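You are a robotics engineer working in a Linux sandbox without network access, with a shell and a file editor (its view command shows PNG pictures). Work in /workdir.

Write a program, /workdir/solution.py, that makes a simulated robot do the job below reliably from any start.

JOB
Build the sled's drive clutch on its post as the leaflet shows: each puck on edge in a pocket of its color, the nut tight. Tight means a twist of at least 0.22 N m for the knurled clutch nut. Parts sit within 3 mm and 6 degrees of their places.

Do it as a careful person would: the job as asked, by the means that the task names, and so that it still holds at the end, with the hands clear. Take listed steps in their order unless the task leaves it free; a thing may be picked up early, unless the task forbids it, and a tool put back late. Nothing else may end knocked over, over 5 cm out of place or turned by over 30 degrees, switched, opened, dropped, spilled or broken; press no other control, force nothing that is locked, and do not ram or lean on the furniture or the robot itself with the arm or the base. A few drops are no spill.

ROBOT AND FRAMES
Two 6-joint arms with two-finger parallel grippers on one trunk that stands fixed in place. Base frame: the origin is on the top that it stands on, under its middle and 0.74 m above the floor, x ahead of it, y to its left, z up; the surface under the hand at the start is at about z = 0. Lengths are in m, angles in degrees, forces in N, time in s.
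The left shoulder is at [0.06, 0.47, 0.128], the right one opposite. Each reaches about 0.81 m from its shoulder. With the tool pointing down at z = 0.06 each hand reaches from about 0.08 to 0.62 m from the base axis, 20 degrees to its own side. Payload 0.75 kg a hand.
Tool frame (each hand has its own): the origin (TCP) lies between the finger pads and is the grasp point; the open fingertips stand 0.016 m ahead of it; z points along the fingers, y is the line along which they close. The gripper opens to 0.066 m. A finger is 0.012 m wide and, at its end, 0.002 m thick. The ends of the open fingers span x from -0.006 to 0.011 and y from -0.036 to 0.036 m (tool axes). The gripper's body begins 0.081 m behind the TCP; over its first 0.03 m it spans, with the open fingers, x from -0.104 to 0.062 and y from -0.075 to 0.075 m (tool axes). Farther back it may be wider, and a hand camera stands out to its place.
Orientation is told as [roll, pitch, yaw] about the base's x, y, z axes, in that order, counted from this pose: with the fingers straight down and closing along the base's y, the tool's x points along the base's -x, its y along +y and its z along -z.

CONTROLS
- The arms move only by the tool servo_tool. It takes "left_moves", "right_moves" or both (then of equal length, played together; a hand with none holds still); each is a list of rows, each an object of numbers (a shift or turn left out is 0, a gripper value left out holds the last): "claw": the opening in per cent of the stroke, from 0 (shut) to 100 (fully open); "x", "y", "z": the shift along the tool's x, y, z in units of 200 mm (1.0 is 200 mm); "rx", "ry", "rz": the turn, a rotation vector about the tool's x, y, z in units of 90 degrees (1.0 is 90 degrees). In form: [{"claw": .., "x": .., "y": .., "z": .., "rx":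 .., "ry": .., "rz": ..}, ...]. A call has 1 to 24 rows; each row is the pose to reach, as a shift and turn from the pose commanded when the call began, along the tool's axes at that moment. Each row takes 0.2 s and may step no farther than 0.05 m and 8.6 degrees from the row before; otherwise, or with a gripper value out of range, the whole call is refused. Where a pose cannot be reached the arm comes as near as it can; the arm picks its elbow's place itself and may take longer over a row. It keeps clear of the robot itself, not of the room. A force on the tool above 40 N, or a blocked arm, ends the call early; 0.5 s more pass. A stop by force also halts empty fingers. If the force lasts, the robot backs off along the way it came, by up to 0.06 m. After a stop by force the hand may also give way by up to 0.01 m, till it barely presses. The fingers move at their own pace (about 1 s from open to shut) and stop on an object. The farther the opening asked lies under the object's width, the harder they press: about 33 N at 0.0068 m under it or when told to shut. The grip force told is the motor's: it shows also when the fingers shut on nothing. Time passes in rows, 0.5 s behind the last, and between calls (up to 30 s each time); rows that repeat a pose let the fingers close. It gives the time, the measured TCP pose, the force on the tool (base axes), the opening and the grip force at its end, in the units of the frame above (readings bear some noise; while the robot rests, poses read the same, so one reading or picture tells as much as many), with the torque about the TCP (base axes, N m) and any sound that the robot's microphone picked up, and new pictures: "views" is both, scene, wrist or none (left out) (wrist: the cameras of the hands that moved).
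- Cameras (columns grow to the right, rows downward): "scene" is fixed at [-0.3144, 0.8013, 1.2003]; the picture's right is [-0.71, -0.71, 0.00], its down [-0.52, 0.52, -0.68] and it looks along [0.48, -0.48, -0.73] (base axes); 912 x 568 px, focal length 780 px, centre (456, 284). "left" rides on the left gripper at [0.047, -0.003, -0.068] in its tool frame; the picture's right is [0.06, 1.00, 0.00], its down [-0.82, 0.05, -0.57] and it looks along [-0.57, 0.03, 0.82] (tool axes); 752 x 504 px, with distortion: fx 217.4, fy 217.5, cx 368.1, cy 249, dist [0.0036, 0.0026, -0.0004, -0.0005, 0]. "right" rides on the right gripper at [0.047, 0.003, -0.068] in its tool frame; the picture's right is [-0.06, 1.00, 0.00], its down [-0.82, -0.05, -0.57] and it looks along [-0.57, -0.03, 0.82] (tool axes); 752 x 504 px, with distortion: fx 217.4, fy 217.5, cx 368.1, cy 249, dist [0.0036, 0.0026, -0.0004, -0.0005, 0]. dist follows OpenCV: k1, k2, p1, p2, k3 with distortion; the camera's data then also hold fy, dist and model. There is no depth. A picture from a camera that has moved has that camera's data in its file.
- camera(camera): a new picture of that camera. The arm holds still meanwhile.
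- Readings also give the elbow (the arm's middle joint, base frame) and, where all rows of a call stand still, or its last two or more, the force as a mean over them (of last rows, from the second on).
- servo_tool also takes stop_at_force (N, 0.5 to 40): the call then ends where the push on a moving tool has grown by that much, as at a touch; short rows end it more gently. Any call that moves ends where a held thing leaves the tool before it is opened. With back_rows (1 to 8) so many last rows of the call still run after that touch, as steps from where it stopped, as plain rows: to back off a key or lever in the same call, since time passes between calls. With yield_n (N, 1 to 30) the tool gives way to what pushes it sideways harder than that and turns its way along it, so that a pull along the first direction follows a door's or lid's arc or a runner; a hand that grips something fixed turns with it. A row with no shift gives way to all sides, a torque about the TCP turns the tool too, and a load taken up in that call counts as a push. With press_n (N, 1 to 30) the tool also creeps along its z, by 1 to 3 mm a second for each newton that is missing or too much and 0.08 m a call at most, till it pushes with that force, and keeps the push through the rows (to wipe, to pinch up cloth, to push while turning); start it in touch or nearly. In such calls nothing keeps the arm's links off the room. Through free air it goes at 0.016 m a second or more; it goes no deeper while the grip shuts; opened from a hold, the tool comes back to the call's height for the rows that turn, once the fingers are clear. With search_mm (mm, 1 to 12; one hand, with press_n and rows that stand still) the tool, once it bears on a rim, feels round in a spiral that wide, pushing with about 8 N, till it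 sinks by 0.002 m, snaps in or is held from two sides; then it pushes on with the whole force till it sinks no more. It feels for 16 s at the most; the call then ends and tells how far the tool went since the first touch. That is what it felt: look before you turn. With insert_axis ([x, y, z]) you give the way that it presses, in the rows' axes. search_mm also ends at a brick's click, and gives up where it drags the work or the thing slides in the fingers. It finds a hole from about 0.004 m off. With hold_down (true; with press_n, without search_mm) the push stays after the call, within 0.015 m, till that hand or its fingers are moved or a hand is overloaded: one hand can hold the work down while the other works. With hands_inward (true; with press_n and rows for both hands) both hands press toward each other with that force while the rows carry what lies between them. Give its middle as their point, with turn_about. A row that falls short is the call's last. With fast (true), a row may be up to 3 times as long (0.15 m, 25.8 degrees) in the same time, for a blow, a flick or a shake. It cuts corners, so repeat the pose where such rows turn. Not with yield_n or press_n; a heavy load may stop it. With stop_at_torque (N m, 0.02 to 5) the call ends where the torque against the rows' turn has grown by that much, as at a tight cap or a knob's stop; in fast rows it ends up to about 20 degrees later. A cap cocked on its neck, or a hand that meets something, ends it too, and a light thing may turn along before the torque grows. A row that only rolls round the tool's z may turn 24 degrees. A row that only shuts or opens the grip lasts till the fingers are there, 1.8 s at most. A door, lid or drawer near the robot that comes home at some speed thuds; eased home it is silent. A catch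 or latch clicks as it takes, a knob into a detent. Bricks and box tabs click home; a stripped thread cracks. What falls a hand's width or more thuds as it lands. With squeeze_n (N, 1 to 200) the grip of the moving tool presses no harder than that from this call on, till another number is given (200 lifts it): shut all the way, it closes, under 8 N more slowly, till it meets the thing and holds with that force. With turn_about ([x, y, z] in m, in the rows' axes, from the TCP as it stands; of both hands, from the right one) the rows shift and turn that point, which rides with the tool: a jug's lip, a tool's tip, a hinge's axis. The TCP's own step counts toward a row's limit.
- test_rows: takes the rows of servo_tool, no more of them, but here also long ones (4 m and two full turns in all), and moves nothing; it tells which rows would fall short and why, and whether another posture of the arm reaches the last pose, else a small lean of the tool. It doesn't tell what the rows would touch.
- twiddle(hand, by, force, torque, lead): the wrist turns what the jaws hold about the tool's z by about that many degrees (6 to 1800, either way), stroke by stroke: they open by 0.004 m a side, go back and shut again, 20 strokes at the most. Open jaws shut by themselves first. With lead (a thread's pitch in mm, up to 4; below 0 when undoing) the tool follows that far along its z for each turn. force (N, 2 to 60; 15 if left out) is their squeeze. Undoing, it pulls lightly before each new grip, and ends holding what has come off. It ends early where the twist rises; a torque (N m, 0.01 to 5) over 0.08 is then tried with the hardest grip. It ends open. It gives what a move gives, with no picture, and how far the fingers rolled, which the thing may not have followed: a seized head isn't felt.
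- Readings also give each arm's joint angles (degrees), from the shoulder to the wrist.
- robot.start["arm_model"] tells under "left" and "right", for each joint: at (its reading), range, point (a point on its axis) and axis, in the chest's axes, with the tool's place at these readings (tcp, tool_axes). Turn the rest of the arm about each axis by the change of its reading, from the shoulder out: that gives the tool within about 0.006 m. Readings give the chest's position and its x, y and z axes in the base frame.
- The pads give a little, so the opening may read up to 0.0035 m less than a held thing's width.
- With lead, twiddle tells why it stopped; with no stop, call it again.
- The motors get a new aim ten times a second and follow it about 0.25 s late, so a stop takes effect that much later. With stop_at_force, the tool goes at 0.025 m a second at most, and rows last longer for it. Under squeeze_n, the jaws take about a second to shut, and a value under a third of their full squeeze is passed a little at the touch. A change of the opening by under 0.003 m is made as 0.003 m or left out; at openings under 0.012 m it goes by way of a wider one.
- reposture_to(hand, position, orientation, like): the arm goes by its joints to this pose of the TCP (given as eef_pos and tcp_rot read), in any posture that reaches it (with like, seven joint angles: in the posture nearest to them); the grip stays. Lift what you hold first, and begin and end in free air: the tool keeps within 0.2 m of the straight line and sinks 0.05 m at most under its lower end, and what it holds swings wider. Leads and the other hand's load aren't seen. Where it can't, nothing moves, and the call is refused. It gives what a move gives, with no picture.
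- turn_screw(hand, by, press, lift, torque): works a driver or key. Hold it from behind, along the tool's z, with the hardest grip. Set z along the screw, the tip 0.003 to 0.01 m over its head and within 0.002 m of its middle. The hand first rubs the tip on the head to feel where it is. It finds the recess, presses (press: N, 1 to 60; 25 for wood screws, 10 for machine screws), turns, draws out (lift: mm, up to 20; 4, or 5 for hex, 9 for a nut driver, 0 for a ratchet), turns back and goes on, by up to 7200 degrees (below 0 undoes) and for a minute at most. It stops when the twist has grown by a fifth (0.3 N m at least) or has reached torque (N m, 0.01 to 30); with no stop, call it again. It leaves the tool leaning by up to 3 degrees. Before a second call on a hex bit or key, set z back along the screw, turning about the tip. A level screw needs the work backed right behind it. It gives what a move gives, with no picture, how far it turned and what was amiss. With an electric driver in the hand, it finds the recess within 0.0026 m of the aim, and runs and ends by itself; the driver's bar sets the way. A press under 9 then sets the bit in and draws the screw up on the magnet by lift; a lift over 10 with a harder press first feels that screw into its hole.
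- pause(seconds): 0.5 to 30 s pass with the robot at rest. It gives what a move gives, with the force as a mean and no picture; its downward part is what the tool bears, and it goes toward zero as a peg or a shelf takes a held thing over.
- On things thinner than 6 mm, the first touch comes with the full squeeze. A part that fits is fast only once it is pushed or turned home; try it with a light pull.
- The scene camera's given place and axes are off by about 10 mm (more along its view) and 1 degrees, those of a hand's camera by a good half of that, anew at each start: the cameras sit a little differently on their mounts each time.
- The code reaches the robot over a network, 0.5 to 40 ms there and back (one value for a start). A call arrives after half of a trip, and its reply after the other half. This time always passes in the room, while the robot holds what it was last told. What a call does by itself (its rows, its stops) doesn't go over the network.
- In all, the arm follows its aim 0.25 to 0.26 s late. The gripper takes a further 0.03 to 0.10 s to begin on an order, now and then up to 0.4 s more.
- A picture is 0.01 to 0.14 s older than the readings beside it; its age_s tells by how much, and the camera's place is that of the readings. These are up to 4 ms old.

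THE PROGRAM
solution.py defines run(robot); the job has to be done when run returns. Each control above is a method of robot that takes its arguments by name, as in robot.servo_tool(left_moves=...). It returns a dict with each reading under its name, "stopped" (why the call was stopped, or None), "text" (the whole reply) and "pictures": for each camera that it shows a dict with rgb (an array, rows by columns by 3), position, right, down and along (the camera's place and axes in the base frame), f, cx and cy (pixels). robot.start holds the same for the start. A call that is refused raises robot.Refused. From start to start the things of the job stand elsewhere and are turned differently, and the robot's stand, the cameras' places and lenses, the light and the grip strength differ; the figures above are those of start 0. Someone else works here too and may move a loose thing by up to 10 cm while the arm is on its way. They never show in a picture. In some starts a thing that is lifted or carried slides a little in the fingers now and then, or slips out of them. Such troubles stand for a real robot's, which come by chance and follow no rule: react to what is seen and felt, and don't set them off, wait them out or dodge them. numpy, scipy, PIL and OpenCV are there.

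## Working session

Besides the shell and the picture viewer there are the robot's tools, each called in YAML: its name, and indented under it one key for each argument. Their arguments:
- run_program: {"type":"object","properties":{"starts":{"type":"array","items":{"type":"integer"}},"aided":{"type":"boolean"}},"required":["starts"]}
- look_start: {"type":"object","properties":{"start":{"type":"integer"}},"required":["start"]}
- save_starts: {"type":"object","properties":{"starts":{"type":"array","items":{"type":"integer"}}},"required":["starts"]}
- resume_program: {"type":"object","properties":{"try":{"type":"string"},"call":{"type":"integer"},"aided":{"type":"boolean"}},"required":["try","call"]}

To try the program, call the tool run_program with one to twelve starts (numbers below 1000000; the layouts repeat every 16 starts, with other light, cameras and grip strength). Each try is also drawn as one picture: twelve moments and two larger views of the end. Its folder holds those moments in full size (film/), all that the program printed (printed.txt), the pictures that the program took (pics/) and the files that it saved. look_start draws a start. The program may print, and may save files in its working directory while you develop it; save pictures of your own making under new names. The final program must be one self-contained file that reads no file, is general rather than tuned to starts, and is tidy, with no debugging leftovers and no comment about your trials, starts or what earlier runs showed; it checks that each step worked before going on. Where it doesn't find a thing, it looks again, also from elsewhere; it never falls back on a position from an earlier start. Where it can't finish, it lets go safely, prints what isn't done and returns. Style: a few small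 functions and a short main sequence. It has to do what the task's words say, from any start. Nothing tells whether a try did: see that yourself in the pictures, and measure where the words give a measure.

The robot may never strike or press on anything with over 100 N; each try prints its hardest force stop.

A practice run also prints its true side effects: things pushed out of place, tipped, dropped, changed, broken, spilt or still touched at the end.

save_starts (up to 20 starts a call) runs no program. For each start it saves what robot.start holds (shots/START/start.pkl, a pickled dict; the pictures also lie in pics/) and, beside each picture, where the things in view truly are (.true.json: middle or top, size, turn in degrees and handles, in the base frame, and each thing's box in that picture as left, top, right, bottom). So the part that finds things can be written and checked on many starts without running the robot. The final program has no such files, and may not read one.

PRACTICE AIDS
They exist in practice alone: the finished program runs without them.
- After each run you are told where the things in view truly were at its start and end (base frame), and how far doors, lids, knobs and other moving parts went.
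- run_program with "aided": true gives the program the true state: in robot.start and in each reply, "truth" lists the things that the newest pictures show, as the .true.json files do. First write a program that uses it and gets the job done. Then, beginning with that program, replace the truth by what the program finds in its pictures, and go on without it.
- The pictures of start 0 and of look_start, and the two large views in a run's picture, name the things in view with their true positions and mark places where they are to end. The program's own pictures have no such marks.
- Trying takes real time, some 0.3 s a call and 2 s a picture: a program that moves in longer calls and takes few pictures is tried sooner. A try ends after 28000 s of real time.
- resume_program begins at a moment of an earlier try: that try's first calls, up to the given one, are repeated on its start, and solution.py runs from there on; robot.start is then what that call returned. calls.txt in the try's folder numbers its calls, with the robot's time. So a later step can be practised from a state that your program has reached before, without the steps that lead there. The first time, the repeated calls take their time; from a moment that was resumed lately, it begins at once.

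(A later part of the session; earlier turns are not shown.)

```bash
cd /workdir; wc -l dev/src/*.py; ls runs | tail -20
```

```text
  169 dev/src/10_parts.py
  181 dev/src/20_view.py
  184 dev/src/25_find.py
  243 dev/src/30_arm.py
  204 dev/src/40_bench.py
  219 dev/src/50_handle.py
  291 dev/src/60_build.py
 1491 total
018_start3
018_start4
018_start6
018_start7
019_start10
019_start11
019_start12
019_start13
019_start14
019_start15
019_start17
019_start21
019_start8
019_start9
020_start2
021_start2
022_start12
022_start15
022_start8
022_start9
```

```bash
cd /workdir; cat dev/src/00*.py dev/src/10_parts.py dev/src/20_view.py
```

```text
"""Builds the sled's drive clutch on its post, in the order of the leaflet.

Every part is a solid of revolution, so it is found and measured by fitting its outline to the edges in a
hand camera's picture. The same fits correct the arms' readings. The left hand does the building; the
right hand brings over what lies beyond the left one's reach.
Poses are 4 x 4 matrices in the base frame. A hand's pose is that of the point between its fingertips,
a part's pose that of the middle of its underside, with z along its axis.
"""
from contextlib import suppress
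from copy import copy
from functools import partial
from itertools import product

import cv2
import numpy as np
from scipy.optimize import least_squares
from scipy.spatial.transform import Rotation

MM = 0.001
DEG = np.pi / 180
UP = np.array([0.0, 0.0, 1.0])
norm, inv = np.linalg.norm, np.linalg.inv


class Trouble(Exception):
    """The job can't be finished."""


class Mishap(Exception):
    """A step went wrong and may be tried again."""


def pose(position=(0, 0, 0), turn=(0, 0, 0)):
    matrix = np.eye(4)
    matrix[:3, :3] = cv2.Rodrigues(np.array(turn, float))[0]
    matrix[:3, 3] = position
    return matrix


def about(axis, angle):
    return pose(turn=np.eye(3)[axis] * angle)


def carry(matrix, points):
    return np.asarray(points) @ matrix[:3, :3].T + matrix[:3, 3]


def turn_of(matrix):
    return Rotation.from_matrix(matrix[:3, :3]).as_rotvec()


def raised(matrix, height):
    return pose(UP * height) @ matrix


def angle_between(a, b):
    return np.arctan2(norm(np.cross(a, b)), np.dot(a, b))


def circle(radius, height, angles):
    return np.stack(np.broadcast_arrays(radius * np.cos(angles), radius * np.sin(angles), height), -1)


# ---------------------------------------------------------------- the parts

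class Part:
    """A solid of revolution. Its profile lists (radius, height) in mm: outward, up, then inward."""

    def __init__(self, name, colour, profile, face, grip=None):
        self.name, self.colour = name, colour
        self.profile = np.array(profile, float) * MM
        self.radius, self.height = self.profile.max(0)
        self.middle = (self.profile[:, 1].min() + self.height) / 2
        self.reversible, self.wide = len(profile) == 4, self.radius > 0.05
        self.face = np.array(face, float) * MM    # inner radius, outer radius and height of its telling face
        self.width, self.depth = np.array(grip or (0, 0)) * MM   # of the grip; depth is from the top
        widest = self.profile[self.profile[:, 0] == self.radius].mean(0) * (2, 1)
        self.girth, self.waist = (self.width, self.height - self.depth / 2) if self.wide else widest   # grip if askew
        solid = np.zeros((680, 320), np.uint8)       # its cross-section, in quarters of a millimetre
        cv2.fillPoly(solid, [np.round(self.profile / MM * 4).astype(np.int32) + (2, 40)], 1)
        solid[:, :2] = solid[:, 2:3]
        self.solid = cv2.erode(solid, np.ones((3, 3), np.uint8)) > 0

    def tilt(self, rise):
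        """How far it is tipped when its axis has this upward share: rings belong upright, pucks on edge."""
        rise = np.clip(rise, -1, 1)
        return abs(np.arcsin(rise)) if self in PUCKS else np.arccos(abs(rise) if self.reversible else rise)

    def hides(self, points, eye):
        """Which of these points (in its own frame) the part hides from the eye."""
        way = (eye - points) / norm(eye - points, axis=1, keepdims=True)
        middle, size = UP * self.middle, np.hypot(self.radius, self.height - self.middle)
        along = ((middle - points) * way).sum(1, keepdims=True)
        near = norm(points + along * way - middle, axis=1) < size
        steps = np.maximum(along[near] + np.linspace(-size, size, 100), 0.8 * MM)
        ray = points[near, None] + way[near, None] * steps[..., None]
        row = np.clip(ray[..., 2] * 4 / MM + 40.5, 0, 679).astype(int)
        column = np.clip(np.hypot(ray[..., 0], ray[..., 1]) * 4 / MM + 2.5, 0, 319).astype(int)
        near[near] = self.solid[row, column].any(1)
        return near

    def outline(self, eye):
        """Points and directions of the rims and flanks that the eye sees, all in the part's frame."""
        points, ways = [], []
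        bearing, distance = np.arctan2(eye[1], eye[0]), np.hypot(eye[0], eye[1])
        for (r, h), (r_next, h_next) in zip(self.profile, np.roll(self.profile, -1, 0)):
            if r > 0:
                angles = np.linspace(0, 2 * np.pi, int(20 + r / MM), endpoint=False)
                points.append(circle(r, h, angles))
                ways.append(circle(1, 0, angles + np.pi / 2))
            if r == r_next and h_next - h > 6 * MM and distance > r > 0:
                for side in (-1, 1):
                    heights = np.linspace(h, h_next, int(6 + (h_next - h) / MM / 4))[1:-1]
                    points.append(circle(r, heights, bearing + side * np.arccos(r / distance)))
                    ways.append(np.tile(UP, (len(heights), 1)))
        points, ways = np.vstack(points), np.vstack(ways)
        seen = ~self.hides(points, eye)
        return points[seen], ways[seen]


def tube(bore, radius, low, high):
    return [(bore, low), (radius, low), (radius, high), (bore, high)]


RED, BLUE, TEAL, GREY, WARM, OTHER = range(6)
POST = Part("post", GREY, [(0, 22.6), (75, 22.6), (12.5, 35.5), (12.5, 129.7), (10.5, 131.8), (5.6, 131.8),
                           (5.6, 152), (5, 153), (0, 153)], (25, 75, 22.6))
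BUSHING = Part("bronze bushing", WARM, [(13, 0), (18, 0), (18, 22), (13.8, 22)], (13.8, 18, 22), (36, 10))
WHITE_WASHER = Part("white thrust washer", GREY, tube(12.9, 22, 0.7, 3.3), (12.9, 22, 3.3), (44, 7))
SHEAVE = Part("sliding sheave", GREY, [(13, 0), (20, 0), (75, 12), (75, 52), (72.3, 52), (72.3, 17), (19, 17),
                                       (19, 49), (17.7, 51), (14, 51)], (72, 75, 52), (38, 18))
SEAT = Part("black spring seat", GREY, tube(20, 27, 0.7, 3.3), (20, 27, 3.3), (54, 7))
SPRING = Part("clutch spring", WARM, tube(21.5, 25.5, 1.5, 22.5), (21.5, 25.5, 22.5), (51, 11))
RED_PUCK = Part("red puck", RED, tube(0, 14, -8, 8), (5, 14, 8), (16, 14))
BLUE_PUCK = Part("blue puck", BLUE, tube(0, 14, -8, 8), (5, 14, 8), (16, 14))
COLLAR = Part("stepped collar", GREY, [(13, 0), (26, 0), (26, 3.6), (17, 3.6), (17, 17.3), (15.8, 18.5), (13, 18.5)],
              (17, 26, 3.6), (34, 10))
COVER = Part("clutch cover", WARM, [(18, 0), (75, 0), (75, 2.4), (64.4, 4.2), (26, 4), (26, 15.5), (17.8, 15.5)],
             (26, 75, 2.4), (52, 9))
STEEL_WASHER = Part("steel washer", GREY, tube(6.8, 22, 0.7, 3.3), (6.8, 22, 3.3), (44, 7))
NUT = Part("clutch nut", GREY, [(6.3, 0), (13.7, 0), (13.7, 4.5), (18.8, 4.5), (18.8, 16), (6.3, 16)],
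           (6.3, 18.8, 16), (38, 10))
PUCKS = (RED_PUCK, BLUE_PUCK)
THIN_RINGS = (WHITE_WASHER, SEAT, STEEL_WASHER)
RINGS = (POST, SHEAVE, COVER, BUSHING, WHITE_WASHER, SEAT, SPRING, COLLAR, STEEL_WASHER, NUT)
POCKET = np.array([(29.3, -11.65, 16.5), (65.5, 11.65, 28.6)]) * MM    # a box in the sheave; red ones at 0, 120, 240 deg
PUCK_ORBIT = 46.5 * MM


def box_outline(corners, eye):
    """Points and directions of the edges that bound a box as the eye sees it."""
    points, ways, facing = [], [], np.array([eye < corners[0], eye > corners[1]])
    for axis, i, j in np.ndindex(3, 2, 2):
        b, c = (axis + 1) % 3, (axis + 2) % 3
        if facing[i, b] != facing[j, c]:
            edge = np.linspace(*corners, 3 + int(np.ptp(corners[:, axis]) / (2 * MM)))[1:-1]
            edge[:, b], edge[:, c] = corners[i, b], corners[j, c]
            points.append(edge)
            ways.append(np.tile(np.eye(3)[axis], (len(edge), 1)))
    return np.vstack(points), np.vstack(ways)


def joined(pieces):
    """One outline from several, each given with its pose."""
    def outline(eye):
        edges = [(place, *piece(carry(inv(place), eye))) for piece, place in pieces]
        return (np.vstack([carry(place, points) for place, points, _ in edges]),
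                np.vstack([ways @ place[:3, :3].T for place, _, ways in edges]))
    return outline


# ---------------------------------------------------------------- seeing

FINGER = np.array([(11.3, 18.4, -36), (5.1, 0, 0), (-5.1, 0, 0), (-18.7, 3.75, -36)]) * MM   # outline of a tip
FINGER_ROOT = np.array([(-33, 7.7, -74), (-33, 90, -74), (24, 90, -62), (27, 6, -62), (15, 6, -50)]) * MM


def finger_points(points, opening, side):
    return (points + (0, opening / 2, 0)) * (1, side, 1)


class View:
    """A hand camera's picture, with the place from which it was taken."""

    def __init__(self, picture, camera, hand, opening, grey=None):
        self.camera, self.hand, self.opening, self.grey = camera, hand, opening, grey
        self.focal = np.array([picture["f"], picture.get("fy", picture["f"])])
        self.centre = np.array([picture["cx"], picture["cy"]])
        self.dist = np.array(picture.get("dist", np.zeros(5)), float)
        self.show(cv2.GaussianBlur(np.float32(picture["rgb"]), (0, 0), 0.7))
        self.clear = np.zeros(self.image.shape[:2], np.float32)
        self.clear[3:-3, 3:-3] = 1

    def show(self, image):
        self.image, self.tinted = image, {}
        self.slopes = [cv2.Sobel(image, -1, *order, ksize=1) / 2 for order in ((1, 0), (0, 1))]
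        self.light = cv2.GaussianBlur(image.mean(2), (0, 0), 1.5)[..., None] + 30

    def showing(self, part):
        """The view in which this part's edges show best: for a puck, one in which all but its colour is blank."""
        if part in PUCKS and part not in self.tinted:
            red, green, blue = np.moveaxis(self.image / self.grey, 2, 0)
            tint = np.minimum(red - 2.6 * green + 1.6 * blue, 3 * (red - blue) * (1 if part.colour == RED else -1))
            self.tinted[part] = copy(self)
            self.tinted[part].show(np.dstack([np.float32(120 + 100 * np.maximum(tint, 0))] * 3))
        return self.tinted.get(part, self)

    def mask_fingers(self):
        for side in (-1, 1):
            tip = finger_points(FINGER, self.opening, side)
            root = finger_points(FINGER_ROOT, self.opening, side)
            for corners in (np.vstack([tip, root[:1], tip[1] + 1.8 * (tip[0] - tip[1])]), root):
                hull = cv2.convexHull(np.int32(self.project(carry(self.hand, corners))))
                cv2.fillPoly(self.clear, [hull], 0)
                cv2.polylines(self.clear, [hull], True, 0, 5)

    @property
    def eye(self):
        return self.camera[:3, 3]

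    def project(self, points):
        local = (points - self.eye) @ self.camera[:3, :3]
        depth = np.maximum(local[..., 2], 1e-3)
        x, y = np.clip(local[..., 0] / depth, -4, 4), np.clip(local[..., 1] / depth, -4, 4)
        k1, k2, p1, p2, k3 = self.dist
        r2 = np.minimum(x * x + y * y, 6)
        grow = 1 + r2 * (k1 + r2 * (k2 + r2 * k3))
        bent = [x * grow + 2 * p1 * x * y + p2 * (r2 + 2 * x * x), y * grow + p1 * (r2 + 2 * y * y) + 2 * p2 * x * y]
        return np.stack(bent, -1) * self.focal + self.centre

    def colours(self, points):
        """At these points: the kind of colour (-1 where hidden) and whether it is as bright as paper."""
        pixels = self.project(points)
        colour = sample(self.image, pixels)
        level = np.log((colour + 12) / (self.grey + 12))
        red, blue = level[..., 0] - level[..., 1], level[..., 2] - level[..., 1]
        kind = np.select([sample(self.clear, pixels) < 0.99, (red > 0.45) & (red + 1.6 * blue > 0.2),
                          (blue > 0.25) & (blue - red > 0.6), (red < -0.14) & (blue < 0.03),
                          np.hypot(red, blue) < 0.22, blue < -0.1], [-1, RED, BLUE, TEAL, GREY, WARM], OTHER)
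        return kind, (kind == GREY) & (colour.mean(-1) > 0.5 * (255 + self.grey.mean()))

    def normals(self, points, ways):
        """Where edges show in the picture, and the directions across them."""
        pixels = self.project(points)
        along = self.project(points + 1e-4 * ways) - pixels
        return pixels, along[..., ::-1] * (1, -1) / (norm(along, axis=-1, keepdims=True) + 1e-12)

    def edge_strength(self, pixels, normals):
        """The step in colour across each normal, and the same as a share of the brightness."""
        gx, gy = (sample(slope, pixels) for slope in self.slopes)
        nx, ny = normals[..., :1], normals[..., 1:]
        across, along = norm(gx * nx + gy * ny, axis=-1), norm(gx * ny - gy * nx, axis=-1)
        return across, np.maximum(across - along, 0) / np.maximum(sample(self.light, pixels), 30)

    def find_edges(self, points, ways, reach):
        """For each model edge, the likeliest picture edge within reach (pixels), and how clear it is."""
        pixels, normals = self.normals(points, ways)
        steps = np.linspace(-reach, reach, int(8 * reach) + 1)
        trail = pixels[:, None] + steps[:, None] * normals[:, None]
        step, share = self.edge_strength(trail, normals[:, None])
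        peak = np.zeros(step.shape, bool)
        peak[:, 1:-1] = (step[:, 1:-1] >= step[:, :-2]) & (step[:, 1:-1] > step[:, 2:])
        clearness = peak * share ** 2 / (share ** 2 + 0.04 ** 2) * (sample(self.clear, trail) > 0.99)
        best = (clearness * share ** 0.3 * np.exp(-0.7 * (steps / reach) ** 2)).argmax(1)
        rows = np.arange(len(points))
        around = np.stack([step[rows, np.clip(best + k, 0, len(steps) - 1)] for k in (-3, 0, 3)])
        bend = np.minimum(around[0] - 2 * around[1] + around[2], -1e-3)
        shift = steps[best] + np.clip(0.375 * (around[0] - around[2]) / bend, -0.5, 0.5)
        found = pixels + shift[:, None] * normals
        ahead, behind = (sample(self.image, found + k * normals).mean(1) for k in (2, -2))
        glare = 0.3 * (ahead - behind) / (ahead + behind + 10)     # the bright side of an edge bleeds outward
        return found + glare[:, None] * normals, normals, clearness[rows, best]


def sample(image, pixels):
    flat = np.float32(pixels).reshape(len(pixels), -1, 2)
    values = cv2.remap(image, flat[..., 0], flat[..., 1], cv2.INTER_LINEAR)
    return values.reshape(pixels.shape[:-1] + values.shape[2:])


def hidden(view, points, covers):
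    """Which of these points the covering (part, pose) pairs hide."""
    return np.any([part.hides(carry(inv(place), points), carry(inv(place), view.eye)) for part, place in covers], 0)


def visible_edges(view, outline, place, covers=()):
    """The outline's edges (own frame) that neither the fingers nor the covers hide."""
    points, ways = outline(carry(inv(place), view.eye))
    seen = (sample(view.clear, view.project(carry(place, points))) > 0.99) & ~hidden(view, carry(place, points), covers)
    return points[seen], ways[seen]


def fit(view, outline, guess, frame, spread, shift=(0, 0, 0), covers=()):
    """Moves an outline onto the picture's edges, from the shifted guess; gives its pose and the share that matches.

    spread tells how far the guess may be off: three shifts and three turns, along and about the frame's axes.
    """
    state, spread = np.r_[shift @ frame[:3, :3], 0, 0, 0], np.array(spread, float)

    def placed(x):
        return frame @ pose(x[:3], x[3:]) @ inv(frame) @ guess

    for reach in (4, 2.5, 1.5, 1.5):
        points, ways = visible_edges(view, outline, placed(state), covers)
        if len(points) < 12:
            return placed(state), 0.0
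        found, normals, weight = view.find_edges(carry(placed(state), points), ways @ placed(state)[:3, :3].T, reach)

        def gaps(x):
            return ((view.project(carry(placed(x), points)) - found) * normals).sum(1)

        gap = gaps(state)
        slope = np.stack([(gaps(state + 1e-5 * unit) - gap) / 1e-5 for unit in np.eye(6)], 1)
        change = np.zeros(6)
        for _ in range(5):
            trust = weight / (1 + ((gap + slope @ change) / (0.3 * reach)) ** 2) * 200 / len(points)
            change = -np.linalg.solve(slope.T * trust @ slope + np.diag(spread ** -2),
                                      slope.T * trust @ gap + state / spread ** 2)
        state = state + change
    return placed(state), float(np.mean(weight * np.exp(-(gaps(state) / 0.9) ** 2)))


def best_shift(view, outline, place, shifts, covers=(), toll=0.0):
    """The one among these shifts of a pose (base axes) at which the outline meets the most edges, and how many."""
    points, ways = visible_edges(view, outline, place, covers)
    if len(points) < 12:
        return np.zeros(3), 0.0
    keep = slice(None, None, 1 + len(points) // 130)
    points, ways = carry(place, points[keep]), ways[keep] @ place[:3, :3].T
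    pixels = view.project(points + shifts[:, None])
    share = view.edge_strength(pixels, view.normals(points, ways)[1])[1]
    score = (share / (share + 0.05) * sample(view.clear, pixels)).mean(1)
    return shifts[np.argmax(score * (1 - toll * norm(shifts, axis=1)))], score.max()


def grid(*axes):
    """All points of a grid; each axis is given as (half its length, its step)."""
    ticks = [step * np.arange(-round(half / step), round(half / step) + 1) for half, step in axes]
    return np.stack(np.meshgrid(*ticks, indexing="ij"), -1).reshape(-1, len(axes))


def finger_outline(opening):
    shares = np.linspace(0.08, 0.92, 14)[:, None]
    points, ways = [], []
    for side in (-1, 1):
        corners = finger_points(FINGER, opening, side)
        for a, b, at in zip(corners, corners[1:], (shares, shares[2:-2], shares)):
            points.append(a + at * (b - a))
            ways.append(np.tile(b - a, (len(at), 1)) / norm(b - a))
    return lambda eye: (np.vstack(points), np.vstack(ways))cat: 'dev/src/00*.py': No such file or directory
```

```bash
cd /workdir; cat dev/src/25_find.py dev/src/30_arm.py
```

```text
# ---------------------------------------------------------------- finding things

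RAIL_TOP, PUCK_AXIS = 14 * MM, 19 * MM       # heights at which the thin rings and the pucks are laid out
TURNS = np.linspace(0, 2 * np.pi, 36, endpoint=False)


class Thing:
    """A part and where it is."""

    def __init__(self, part, place, match=0.0):
        self.part, self.place, self.match = part, place, match

    @property
    def middle(self):
        return carry(self.place, UP * self.part.middle)

    @property
    def spot(self):
        return self.middle * (1, 1, 0)

    @property
    def heights(self):
        """Of its lowest and its highest point."""
        heights = carry(self.place, circle(*self.part.profile.T[..., None], TURNS))[..., 2]
        return heights.min(), heights.max()

    @property
    def askew(self):
        return self.part.tilt(self.place[2, 2]) > (25 if self.part in PUCKS else 8) * DEG

    @property
    def width(self):
        return self.part.girth if self.askew else self.part.width

    def overlaps(self, other):
        return norm(self.spot - other.spot) < 0.75 * (self.part.radius + other.part.radius)


def lying(part, point, tip, yaw):
    """The pose of a part that is tipped toward a direction and has its lowest point at this point's height."""
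    thing = Thing(part, about(2, yaw * DEG) @ about(1, tip * DEG))
    return pose(point - thing.spot - UP * thing.heights[0]) @ thing.place


def resting_poses(part, point):
    """How a part may lie after a fall: level, leaning on something, on its side or upside down."""
    tips = (0, 15) if part.wide else (0, 22, 45, 67, 90) + (158, 180) * (not part.reversible)
    steps = {0: 360, 90: 30, 180: 360}
    return [lying(part, point, tip, yaw) for tip in tips
            for yaw in range(0, 180 if tip == 90 and part.reversible else 360, steps.get(tip, 45))]


def cells_around(middle, half, step):
    ticks = np.arange(-half, half, step)
    return np.stack(np.broadcast_arrays(middle[0] + ticks[:, None], middle[1] + ticks, middle[2]), -1)


def peaks(cells, score, least, count):
    found = (score == cv2.dilate(score, np.ones((11, 11)))) & (score > least)
    return cells[found][np.argsort(-score[found])[:count]]


def ring_guesses(view, part, middle):
    """Poses at which the picture, seen from above, has rims like those of the part's face."""
    step, height = part.radius / 12, RAIL_TOP * (part in THIN_RINGS)
    cells = cells_around(middle + UP * (height + part.face[2]), 0.34, step)
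    pixels = view.project(cells)
    image = cv2.GaussianBlur(sample(view.image, pixels), (0, 0), 0.7)
    slope = np.gradient(image, axis=0) + 1j * np.gradient(image, axis=1)
    clear = cv2.erode(np.uint8(sample(view.clear, pixels) > 0.99), np.ones((3, 3)))
    edges = clear * (slope ** 2).sum(2) / ((abs(slope) ** 2).sum(2) + (0.06 * (image.mean(2) + 30)) ** 2)
    x, y = np.mgrid[-15:16, -15:16]
    rims = sum(np.exp(-(np.hypot(x, y) - r / step) ** 2 / 1.5) for r in part.face[:2])
    rims = rims / rims.sum() * np.exp(2j * np.arctan2(y, x))
    score = cv2.filter2D(edges.real.copy(), -1, rims.real) + cv2.filter2D(edges.imag.copy(), -1, rims.imag)
    return [pose(cell - UP * part.face[2]) for cell in peaks(cells, score, 0.18, 5)]


def likeliest(view, part, places, doubt, covers=()):
    """These poses, each shifted to where it meets the most edges, as things; the best first."""
    step = 1.5 * norm(places[0][:3, 3] - view.eye) / view.focal[0]
    shifts, things = grid((doubt, step), (doubt, step), (0, 1)), []
    for place in places:
        shift, score = best_shift(view.showing(part), part.outline, place, shifts, covers)
        things.append(Thing(part, pose(shift) @ place, score))
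    return sorted(things, key=lambda thing: -thing.match)


def puck_guesses(view, part, middle):
    """Poses, on edge or flat, for the patches that have a puck's colour."""
    cells = cells_around(middle + UP * PUCK_AXIS, 0.34, 3 * MM)
    share = cv2.GaussianBlur(np.float32(view.colours(cells)[0] == part.colour), (0, 0), 3)
    guesses = []
    for cell in peaks(cells, share, 0.35, 9):
        places = [lying(part, cell - UP * part.radius, 90, yaw) for yaw in range(0, 180, 30)]
        guesses.append(likeliest(view, part, places + [lying(part, cell * (1, 1, 0), 0, 0)], 12 * MM)[0].place)
    return guesses


def has_its_colour(view, thing, covers=()):
    part = thing.part
    face = carry(thing.place, circle(part.face[:2] @ (0.6, 0.4), part.face[2], TURNS))
    kinds = view.colours(face)[0]
    kinds = kinds[(kinds >= 0) & ~hidden(view, face, covers)]
    return part in PUCKS or np.sum(kinds == part.colour) > 0.4 * len(kinds)


def is_plausible(view, thing):
    """Whether it is near and mostly in view, has its colour, and has the table around it and not a leaflet."""
    part, place = thing.part, thing.place
    shown = len(visible_edges(view, part.outline, place)[0]) / len(part.outline(carry(inv(place), view.eye))[0])
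    around, paper = view.colours(thing.spot + circle(part.radius + np.array([[0.012], [0.02], [0.03]]), 0, TURNS))
    seen = max(1, np.sum(around >= 0))
    return (thing.match > 0.33 and shown > 0.5 and norm(thing.spot - view.eye) < 0.46 + part.radius
            and has_its_colour(view, thing) and np.sum(around == GREY) > 0.15 * seen and np.sum(paper) < 0.5 * seen)


def measure(view, part, guess, doubt, rise, covers=()):
    """Searches around a guess that may be off by the doubt, and by the rise in height; then fits the outline."""
    view, thing = view.showing(part), Thing(part, guess)
    step = max(1.3 * norm(thing.middle - view.eye) / view.focal[0], doubt / 16)
    shifts = grid((doubt, step), (doubt, step), (min(rise, doubt), 3 * step))
    tipping = 10 * DEG if 0.1 < abs(guess[2, 2]) < 0.99 else 2 * rise
    return Thing(part, *fit(view, part.outline, guess, pose(thing.middle), [0.02, 0.02, rise / 3, tipping, tipping, 0.2],
                            best_shift(view, part.outline, guess, shifts, covers)[0], covers))


def identify(view, part, points, doubt, covers=()):
    """The best fit of a part that may lie in any way near one of these points."""
    places = [place for point in points for place in resting_poses(part, point)]
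    guesses = likeliest(view, part, places, doubt, covers)[:8]
    return max((measure(view, part, guess.place, 3 * MM, 0.012, covers) for guess in guesses), key=lambda it: it.match)


def middle_of(view):
    return (view.eye - 0.08 * view.hand[:3, 0]) * (1, 1, 0)


def find_parts(view, parts, rise):
    """The parts that a view shows lying in the usual way. Where several would fit one spot, the best fit counts."""
    found = [measure(view, part, guess, 0.3 * part.radius, rise) for part in parts
             for guess in (puck_guesses if part in PUCKS else ring_guesses)(view, part, middle_of(view))]
    return without_rivals([thing for thing in found if is_plausible(view, thing)])


def find_fallen(view, part):
    """A slow search for a part that may lie in any way."""
    spots = middle_of(view) + grid((0.2, 0.05), (0.2, 0.05), (0, 1))
    busy = [spot for spot in spots if likeliest(view, part, [lying(part, spot, 0, 0)], 0.025)[0].match > 0.2]
    found = [identify(view, part, [spot], 0.026) for spot in busy]
    return without_rivals([thing for thing in found if is_plausible(view, thing)])


def without_rivals(things):
    kept = []
    for thing in sorted(things, key=lambda thing: (thing.part.wide, thing.match), reverse=True):
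        if not any(thing.overlaps(other) for other in kept):
            kept.append(thing)
    return kept


def leaflet_feet(kind, light, grey):
    """Long straight steps from the table's grey up to a brighter grey beyond it, in a picture seen from above."""
    before, beyond = np.roll(light, 1, 0), np.roll(light, -1, 0)
    step = (beyond > 1.08 * before) & (beyond > grey) & (np.roll(kind, 2, 0) == GREY) & (np.roll(kind, -1, 0) == GREY)
    return cv2.morphologyEx(cv2.dilate(np.uint8(step), np.ones((3, 1))), cv2.MORPH_OPEN, np.ones((1, 25)))


def map_table(views):
    """The cells of the table that are the foot of a leaflet, teal (the idler's parts) and wood (rack and rail)."""
    cells = cells_around(np.array([0.4, 0, 0]), 0.8, 4 * MM)[100:290]
    votes, total = np.zeros((3,) + cells.shape[:2]), 1e-9
    for view in views:
        kind = view.colours(cells)[0]
        foot = leaflet_feet(kind, sample(view.image, view.project(cells)).mean(2), view.grey.mean())
        weight = cv2.erode(np.uint8(kind >= 0), np.ones((7, 7))) / norm(cells - view.eye, axis=2) ** 4
        votes, total = votes + weight * np.stack([foot, kind == TEAL, kind == WARM]), total + weight
    foot, teal, wood = votes / total > 0.3
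    _, labels, sizes, _ = cv2.connectedComponentsWithStats(cv2.dilate(np.uint8(foot), np.ones((3, 9))))
    foot &= sizes[labels, cv2.CC_STAT_WIDTH] > 60
    teal = cv2.morphologyEx(np.uint8(teal), cv2.MORPH_OPEN, np.ones((3, 3))) > 0
    return [cells[::3, ::3][found[::3, ::3]] for found in (foot, teal, wood)]


# ---------------------------------------------------------------- the arms

UPPER_ARM, FOREARM, WRIST_TO_TCP = 0.3059, 0.3000, 0.1997
TIPS = pose((3 * MM, 0, 16 * MM))            # the fingertips in the tool frame
DOWN = np.diag([-1.0, 1.0, -1.0, 1.0])       # the tool pointing down
LOWEST = np.array([-170, -85, 14, -165, 25, -168]) * DEG
HIGHEST = np.array([170, 79, 160, 165, 123, 168]) * DEG
FULL_OPENING = 0.066


def hand_pose(position, yaw, lean=0.0):
    """Fingers down, turned by the yaw; with lean they point away from the camera's side."""
    return pose(position) @ about(2, yaw) @ about(1, -lean) @ DOWN


class Arm:
    """One arm. Joints: bearing, upper arm from upright, elbow, forearm roll, wrist pitch, wrist roll."""

    def __init__(self, robot, side):
        self.robot, self.side = robot, side
        self.shoulder = np.array([0.06, 0.47 if side == "left" else -0.47, 0.128])
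        self.error = np.zeros(8)       # six joint offsets and two sags, which the readings lack
        self.sightings = []            # what calibrate() goes by
        self.read(robot.start)
        picture = robot.start["pictures"][side]
        camera = pose(picture["position"])
        camera[:3, :3] = Rotation.from_matrix(np.c_[picture["right"], picture["down"], picture["along"]]).as_matrix()
        self.mount = inv(self.forward(self.joints) @ TIPS) @ camera
        self.bias = np.zeros(6)        # what the commands need beyond friction, as with a load
        self.held = None               # the thing in the fingers, placed in the hand's frame
        self.grip = 0.0                # the opening at which the fingers took it
        self.reset()

    def read(self, reply):
        tool = pose(reply[self.side + "_eef_pos"])
        tool[:3, :3] = Rotation.from_euler("xyz", reply[self.side + "_tcp_rot"], degrees=True).as_matrix()
        self.joints = self.inverse(tool @ DOWN)
        self.opening = reply[self.side + "_opening"]
        self.reply = reply

    def forward(self, q):
        elbow = pose(self.shoulder) @ about(2, q[0]) @ about(1, q[1]) @ pose(UP * UPPER_ARM)
        wrist = elbow @ about(1, q[2]) @ pose(UP * FOREARM)
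        return wrist @ about(2, q[3]) @ about(1, q[4]) @ about(2, q[5]) @ pose(UP * WRIST_TO_TCP)

    def forearm(self, hand):
        """Points along the middle of the arm, from the wrist back to the middle of the upper arm."""
        q = self.inverse(hand @ inv(TIPS))
        upper = carry(about(2, q[0]) @ about(1, q[1]), UP * UPPER_ARM)
        wrist = carry(hand @ inv(TIPS), -UP * WRIST_TO_TCP)
        return np.vstack([np.linspace(wrist, self.shoulder + upper, 16), self.shoulder + np.linspace(upper, upper / 2, 8)])

    def inverse(self, tool):
        """The joints for a tool pose; beyond reach, the elbow comes out straight."""
        x, y, z = carry(tool, -UP * WRIST_TO_TCP) - self.shoulder
        elbow = np.arccos(np.clip((x * x + y * y + z * z - UPPER_ARM ** 2 - FOREARM ** 2)
                                  / (2 * UPPER_ARM * FOREARM), -1, 1))
        bearing = np.arctan2(y, x)
        upper = np.arctan2(np.hypot(x, y), z) - np.arctan2(FOREARM * np.sin(elbow), UPPER_ARM + FOREARM * np.cos(elbow))
        wrist = (about(1, -upper - elbow) @ about(2, -bearing) @ tool)[:3, :3]
        return np.array([bearing, upper, elbow, np.arctan2(wrist[1, 2], wrist[0, 2]),
                         np.arccos(np.clip(wrist[2, 2], -1, 1)), np.arctan2(wrist[2, 1], -wrist[2, 0])])

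    @staticmethod
    def levers(q):
        """How hard the arm's weight turns the shoulder and the elbow."""
        return 1.5 * np.sin(q[1]) + np.sin(q[1] + q[2]), np.sin(q[1] + q[2])

    def friction(self, q):
        """The middle and half the width of the band in which a command doesn't move each joint."""
        half = np.array([0.2, 0.25 + 0.42 * abs(self.levers(q)[0]), 0.38, 0.1, 0.2, 0.17]) * DEG
        return half * (0, -1, -1, 0, 0, 0), half

    def bend(self, q, error):
        return error[:6] + np.r_[0, error[6:] * self.levers(q), 0, 0, 0]

    def hand_at(self, q, error=None):
        return self.forward(q + self.bend(q, self.error if error is None else error)) @ TIPS

    @property
    def hand(self):
        return self.hand_at(self.joints)

    @property
    def holds(self):
        return self.held is not None and abs(self.opening - self.grip) < 3 * MM

    def joints_for(self, hand):
        true = self.inverse(hand @ inv(TIPS))
        return true - self.bend(true - self.bend(true, self.error), self.error)

    def reaches(self, hand, margin=0.0):
        q = self.joints_for(hand)
        return bool(np.all(q > LOWEST + margin * np.array([0, 0, 1, 0, 0, 0])) and np.all(q < HIGHEST)
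                    and self.inverse(hand @ inv(TIPS))[2] > 0)

    def within_reach(self, hand):
        """The pose, drawn toward the shoulder if the arm would have to stretch for it."""
        x, y, z = carry(hand @ inv(TIPS), -UP * WRIST_TO_TCP) - self.shoulder
        elbow = LOWEST[2] + self.error[2] + self.error[7]
        limit = np.sqrt(UPPER_ARM ** 2 + FOREARM ** 2 + 2 * UPPER_ARM * FOREARM * np.cos(elbow) - z * z)
        return pose(np.array([x, y, 0]) * min(0, limit / np.hypot(x, y) - 1)) @ hand

    def bearing(self, point):
        return np.arctan2(point[1] - self.shoulder[1], point[0] - self.shoulder[0])

    def reset(self):
        """Gives the motors a known aim again, since rows count from the last one."""
        self.command = self.joints + self.friction(self.joints)[0] + self.bias
        tool = self.forward(self.command)
        turn = Rotation.from_matrix((tool @ DOWN)[:3, :3]).as_euler("xyz", degrees=True)
        self.read(self.robot.reposture_to(hand=self.side, position=tool[:3, 3].tolist(), orientation=turn.tolist(),
                                          like=self.reply[self.side + "_joint angles"]))

    def send(self, commands, claw=None):
        """Plays joint commands as rows."""
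        for first in range(0, len(commands), 24):
            origin, rows = inv(self.forward(self.command)), []
            for self.command in commands[first:first + 24]:
                step = origin @ self.forward(self.command)
                values = np.r_[step[:3, 3] / 0.2, turn_of(step) / (90 * DEG)]
                rows.append(dict(zip(("x", "y", "z", "rx", "ry", "rz"), values.tolist())))
                if claw is not None:
                    rows[-1]["claw"] = float(np.clip(100 * claw / FULL_OPENING, 0, 100))
            self.read(self.robot.servo_tool(**{self.side + "_moves": rows}))
            if self.reply["stopped"]:
                raise Mishap(f"the {self.side} arm was {self.reply['stopped'].split(';')[0]}")
            if "out of reach" in self.reply["text"]:
                raise Mishap(f"the {self.side} arm fell short")

    def follow(self, path, claw=None, touching=False):
        """Takes the joints along a path, leading each by its friction, and learns from what they miss."""
        commands, last, way = [], self.joints, np.zeros(6)
        for q in path:
            moving = abs(q - last) > 0.05 * DEG
            way, last = np.where(moving, np.sign(q - last), way), np.where(moving, q, last)
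            middle, half = self.friction(q)
            commands.append(q + middle + way * half + self.bias)
        self.send(commands + [commands[-1]] * 2 + [q + middle + self.bias], claw)
        if not touching:
            miss = abs(way) * (q - self.joints)
            self.bias = self.bias + 0.8 * miss - 0.55 * np.clip(miss, -0.3 * DEG, 0.3 * DEG)    # less from mere scatter

    def line(self, start, goal, step):
        """Joints along the straight way between two poses; the hand turns the way its wrist can."""
        q_start, q_goal = self.joints_for(start), self.joints_for(goal)
        yaw = (q_goal - q_start) @ (1, 0, 0, 0, 0, -1)
        rest = turn_of(inv(start) @ about(2, -yaw) @ goal)
        count = int(max(norm(goal[:3, 3] - start[:3, 3]) / step, (abs(yaw) + norm(rest)) / (6 * DEG))) + 1
        path = []
        for share in np.arange(1, count + 1) / count:
            hand = about(2, share * yaw) @ start @ pose(turn=share * rest)
            hand[:3, 3] = start[:3, 3] + share * (goal[:3, 3] - start[:3, 3])
            path.append(np.clip(self.joints_for(self.within_reach(hand)), LOWEST - DEG, HIGHEST))
        return path

    def move(self, *goals, step=0.022, claw=None, touching=False):
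        starts = (self.hand,) + goals
        self.follow([q for a, b in zip(starts, goals) for q in self.line(a, b, step)], claw, touching)

    def touch_down(self, goal, doubt):
        """Steps down till a surface within the doubt of the goal holds the hand back, then stops pressing on it."""
        for height in np.arange(doubt, -doubt - 5 * MM, -2.5 * MM):
            before = self.hand[2, 3]
            self.move(raised(goal, height), step=5 * MM, touching=height < doubt)
            if self.hand[2, 3] > max(before - 1.5 * MM, goal[2, 3] + height + 4 * MM):
                break
        self.follow([self.joints], touching=True)

    def settle(self, goal, tolerance):
        """Brings what the hand holds close to its goal. A joint scatters when it moves, so few are moved."""
        point = self.held.place[:, 3] if self.held else np.eye(4)[3]
        nudges = np.eye(6)[[0, 1, 4]] * 1e-4
        for _ in range(12):
            effects = np.array([(self.hand_at(self.joints + nudge) - self.hand) @ point for nudge in nudges])[:, :3]
            shares = ((goal - self.hand) @ point)[:3] @ inv(effects)
            needed = abs(shares) * norm(effects, axis=1) > (tolerance, 1.5 * MM, tolerance)
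            if not needed.any():
                return
            self.follow([self.joints + shares * needed @ nudges])

    def dip_to(self, goal):
        """Goes down to the goal's height by the shoulder alone, which near the shoulder's own height is straight."""
        drop = self.hand[2, 3] - goal[2, 3]
        turn = np.eye(6)[1] * drop / norm((goal[:3, 3] - self.shoulder)[:2])
        self.follow([self.joints + turn * share for share in np.linspace(0, 1, 8)[1:]], touching=True)

    def roll_by(self, angle):
        self.send([self.command + np.eye(6)[5] * angle * share for share in (0.25, 0.5, 0.75, 1, 1, 1)])

    def set_jaws(self, opening):
        self.send([self.command] * 6, opening)

    def picture(self):
        return self.robot.camera(camera=self.side)["pictures"][self.side]

    def view_of(self, picture, joints):
        hand = self.hand_at(joints)
        view = View(picture, hand @ self.mount, hand, self.opening, self.grey)
        view.mask_fingers()
        view.joints = joints
        return view

    def look(self):
        return self.view_of(self.picture(), self.joints)

    def find_mount(self, pictures):
        """Finds how the camera sits on the hand: in the mean of several pictures only the fingers are sharp."""
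        mean = dict(pictures[0], rgb=np.mean([picture["rgb"] for picture in pictures], 0))
        view, outline = View(mean, self.mount, np.eye(4), self.opening), finger_outline(self.opening)
        shifts = grid((12 * MM, 0.8 * MM), (12 * MM, 0.8 * MM), (24 * MM, 2 * MM)) @ self.mount[:3, :3].T
        shift = best_shift(view, outline, np.eye(4), shifts)[0]
        hand, match = fit(view, outline, np.eye(4), np.eye(4), [0.01] * 3 + [0.3 * DEG] * 3, shift)
        if match < 0.4:
            raise Mishap(f"the {self.side} camera doesn't show the fingers")
        self.mount = inv(hand) @ self.mount
        self.grey = np.median([picture["rgb"][:200] for picture in pictures], (0, 1, 2))   # mostly the table

    def note(self, view, thing, height, landmark=None):
        """Keeps a sighting of a thing that is known to stand level at this height, for calibrate()."""
        part = thing.part
        middle = thing.place @ pose(UP * part.face[2])
        spread = 0.5 * MM + 0.3 * norm(middle[:3, 3] - view.eye) ** 2 / view.focal[0] / part.radius
        self.sightings.append((view.joints, inv(view.hand) @ middle, height + part.face[2], spread,
                               part.wide, landmark))

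    def calibrate(self, known=()):
        """Finds the joint errors by which sighted things stand level, at their heights, and stay in one place."""
        def misfit(error):
            rows, landmarks = [error / (np.array([1, 1.5, 1.5, 1.5, 1.5, 1.5, 0.7, 0.7]) * DEG)], {}
            for joints, seen, height, spread, wide, landmark in self.sightings:
                place = self.hand_at(joints, error) @ seen
                rows.append(np.r_[(place[2, 3] - height) / spread, wide * place[:2, 2] / (spread * 8)])
                if landmark:
                    landmarks.setdefault(landmark, []).append((*place[:2, 3], 1 / spread))
            for landmark, places in landmarks.items():
                places = np.array(places)
                middle = known[landmark][:2] if landmark in known else np.average(places[:, :2], 0, places[:, 2] ** 2)
                rows.append(((places[:, :2] - middle) * places[:, 2:]).ravel())
            return np.concatenate(rows)
        self.error = least_squares(misfit, self.error, loss="soft_l1", x_scale=DEG, max_nfev=25).x
```

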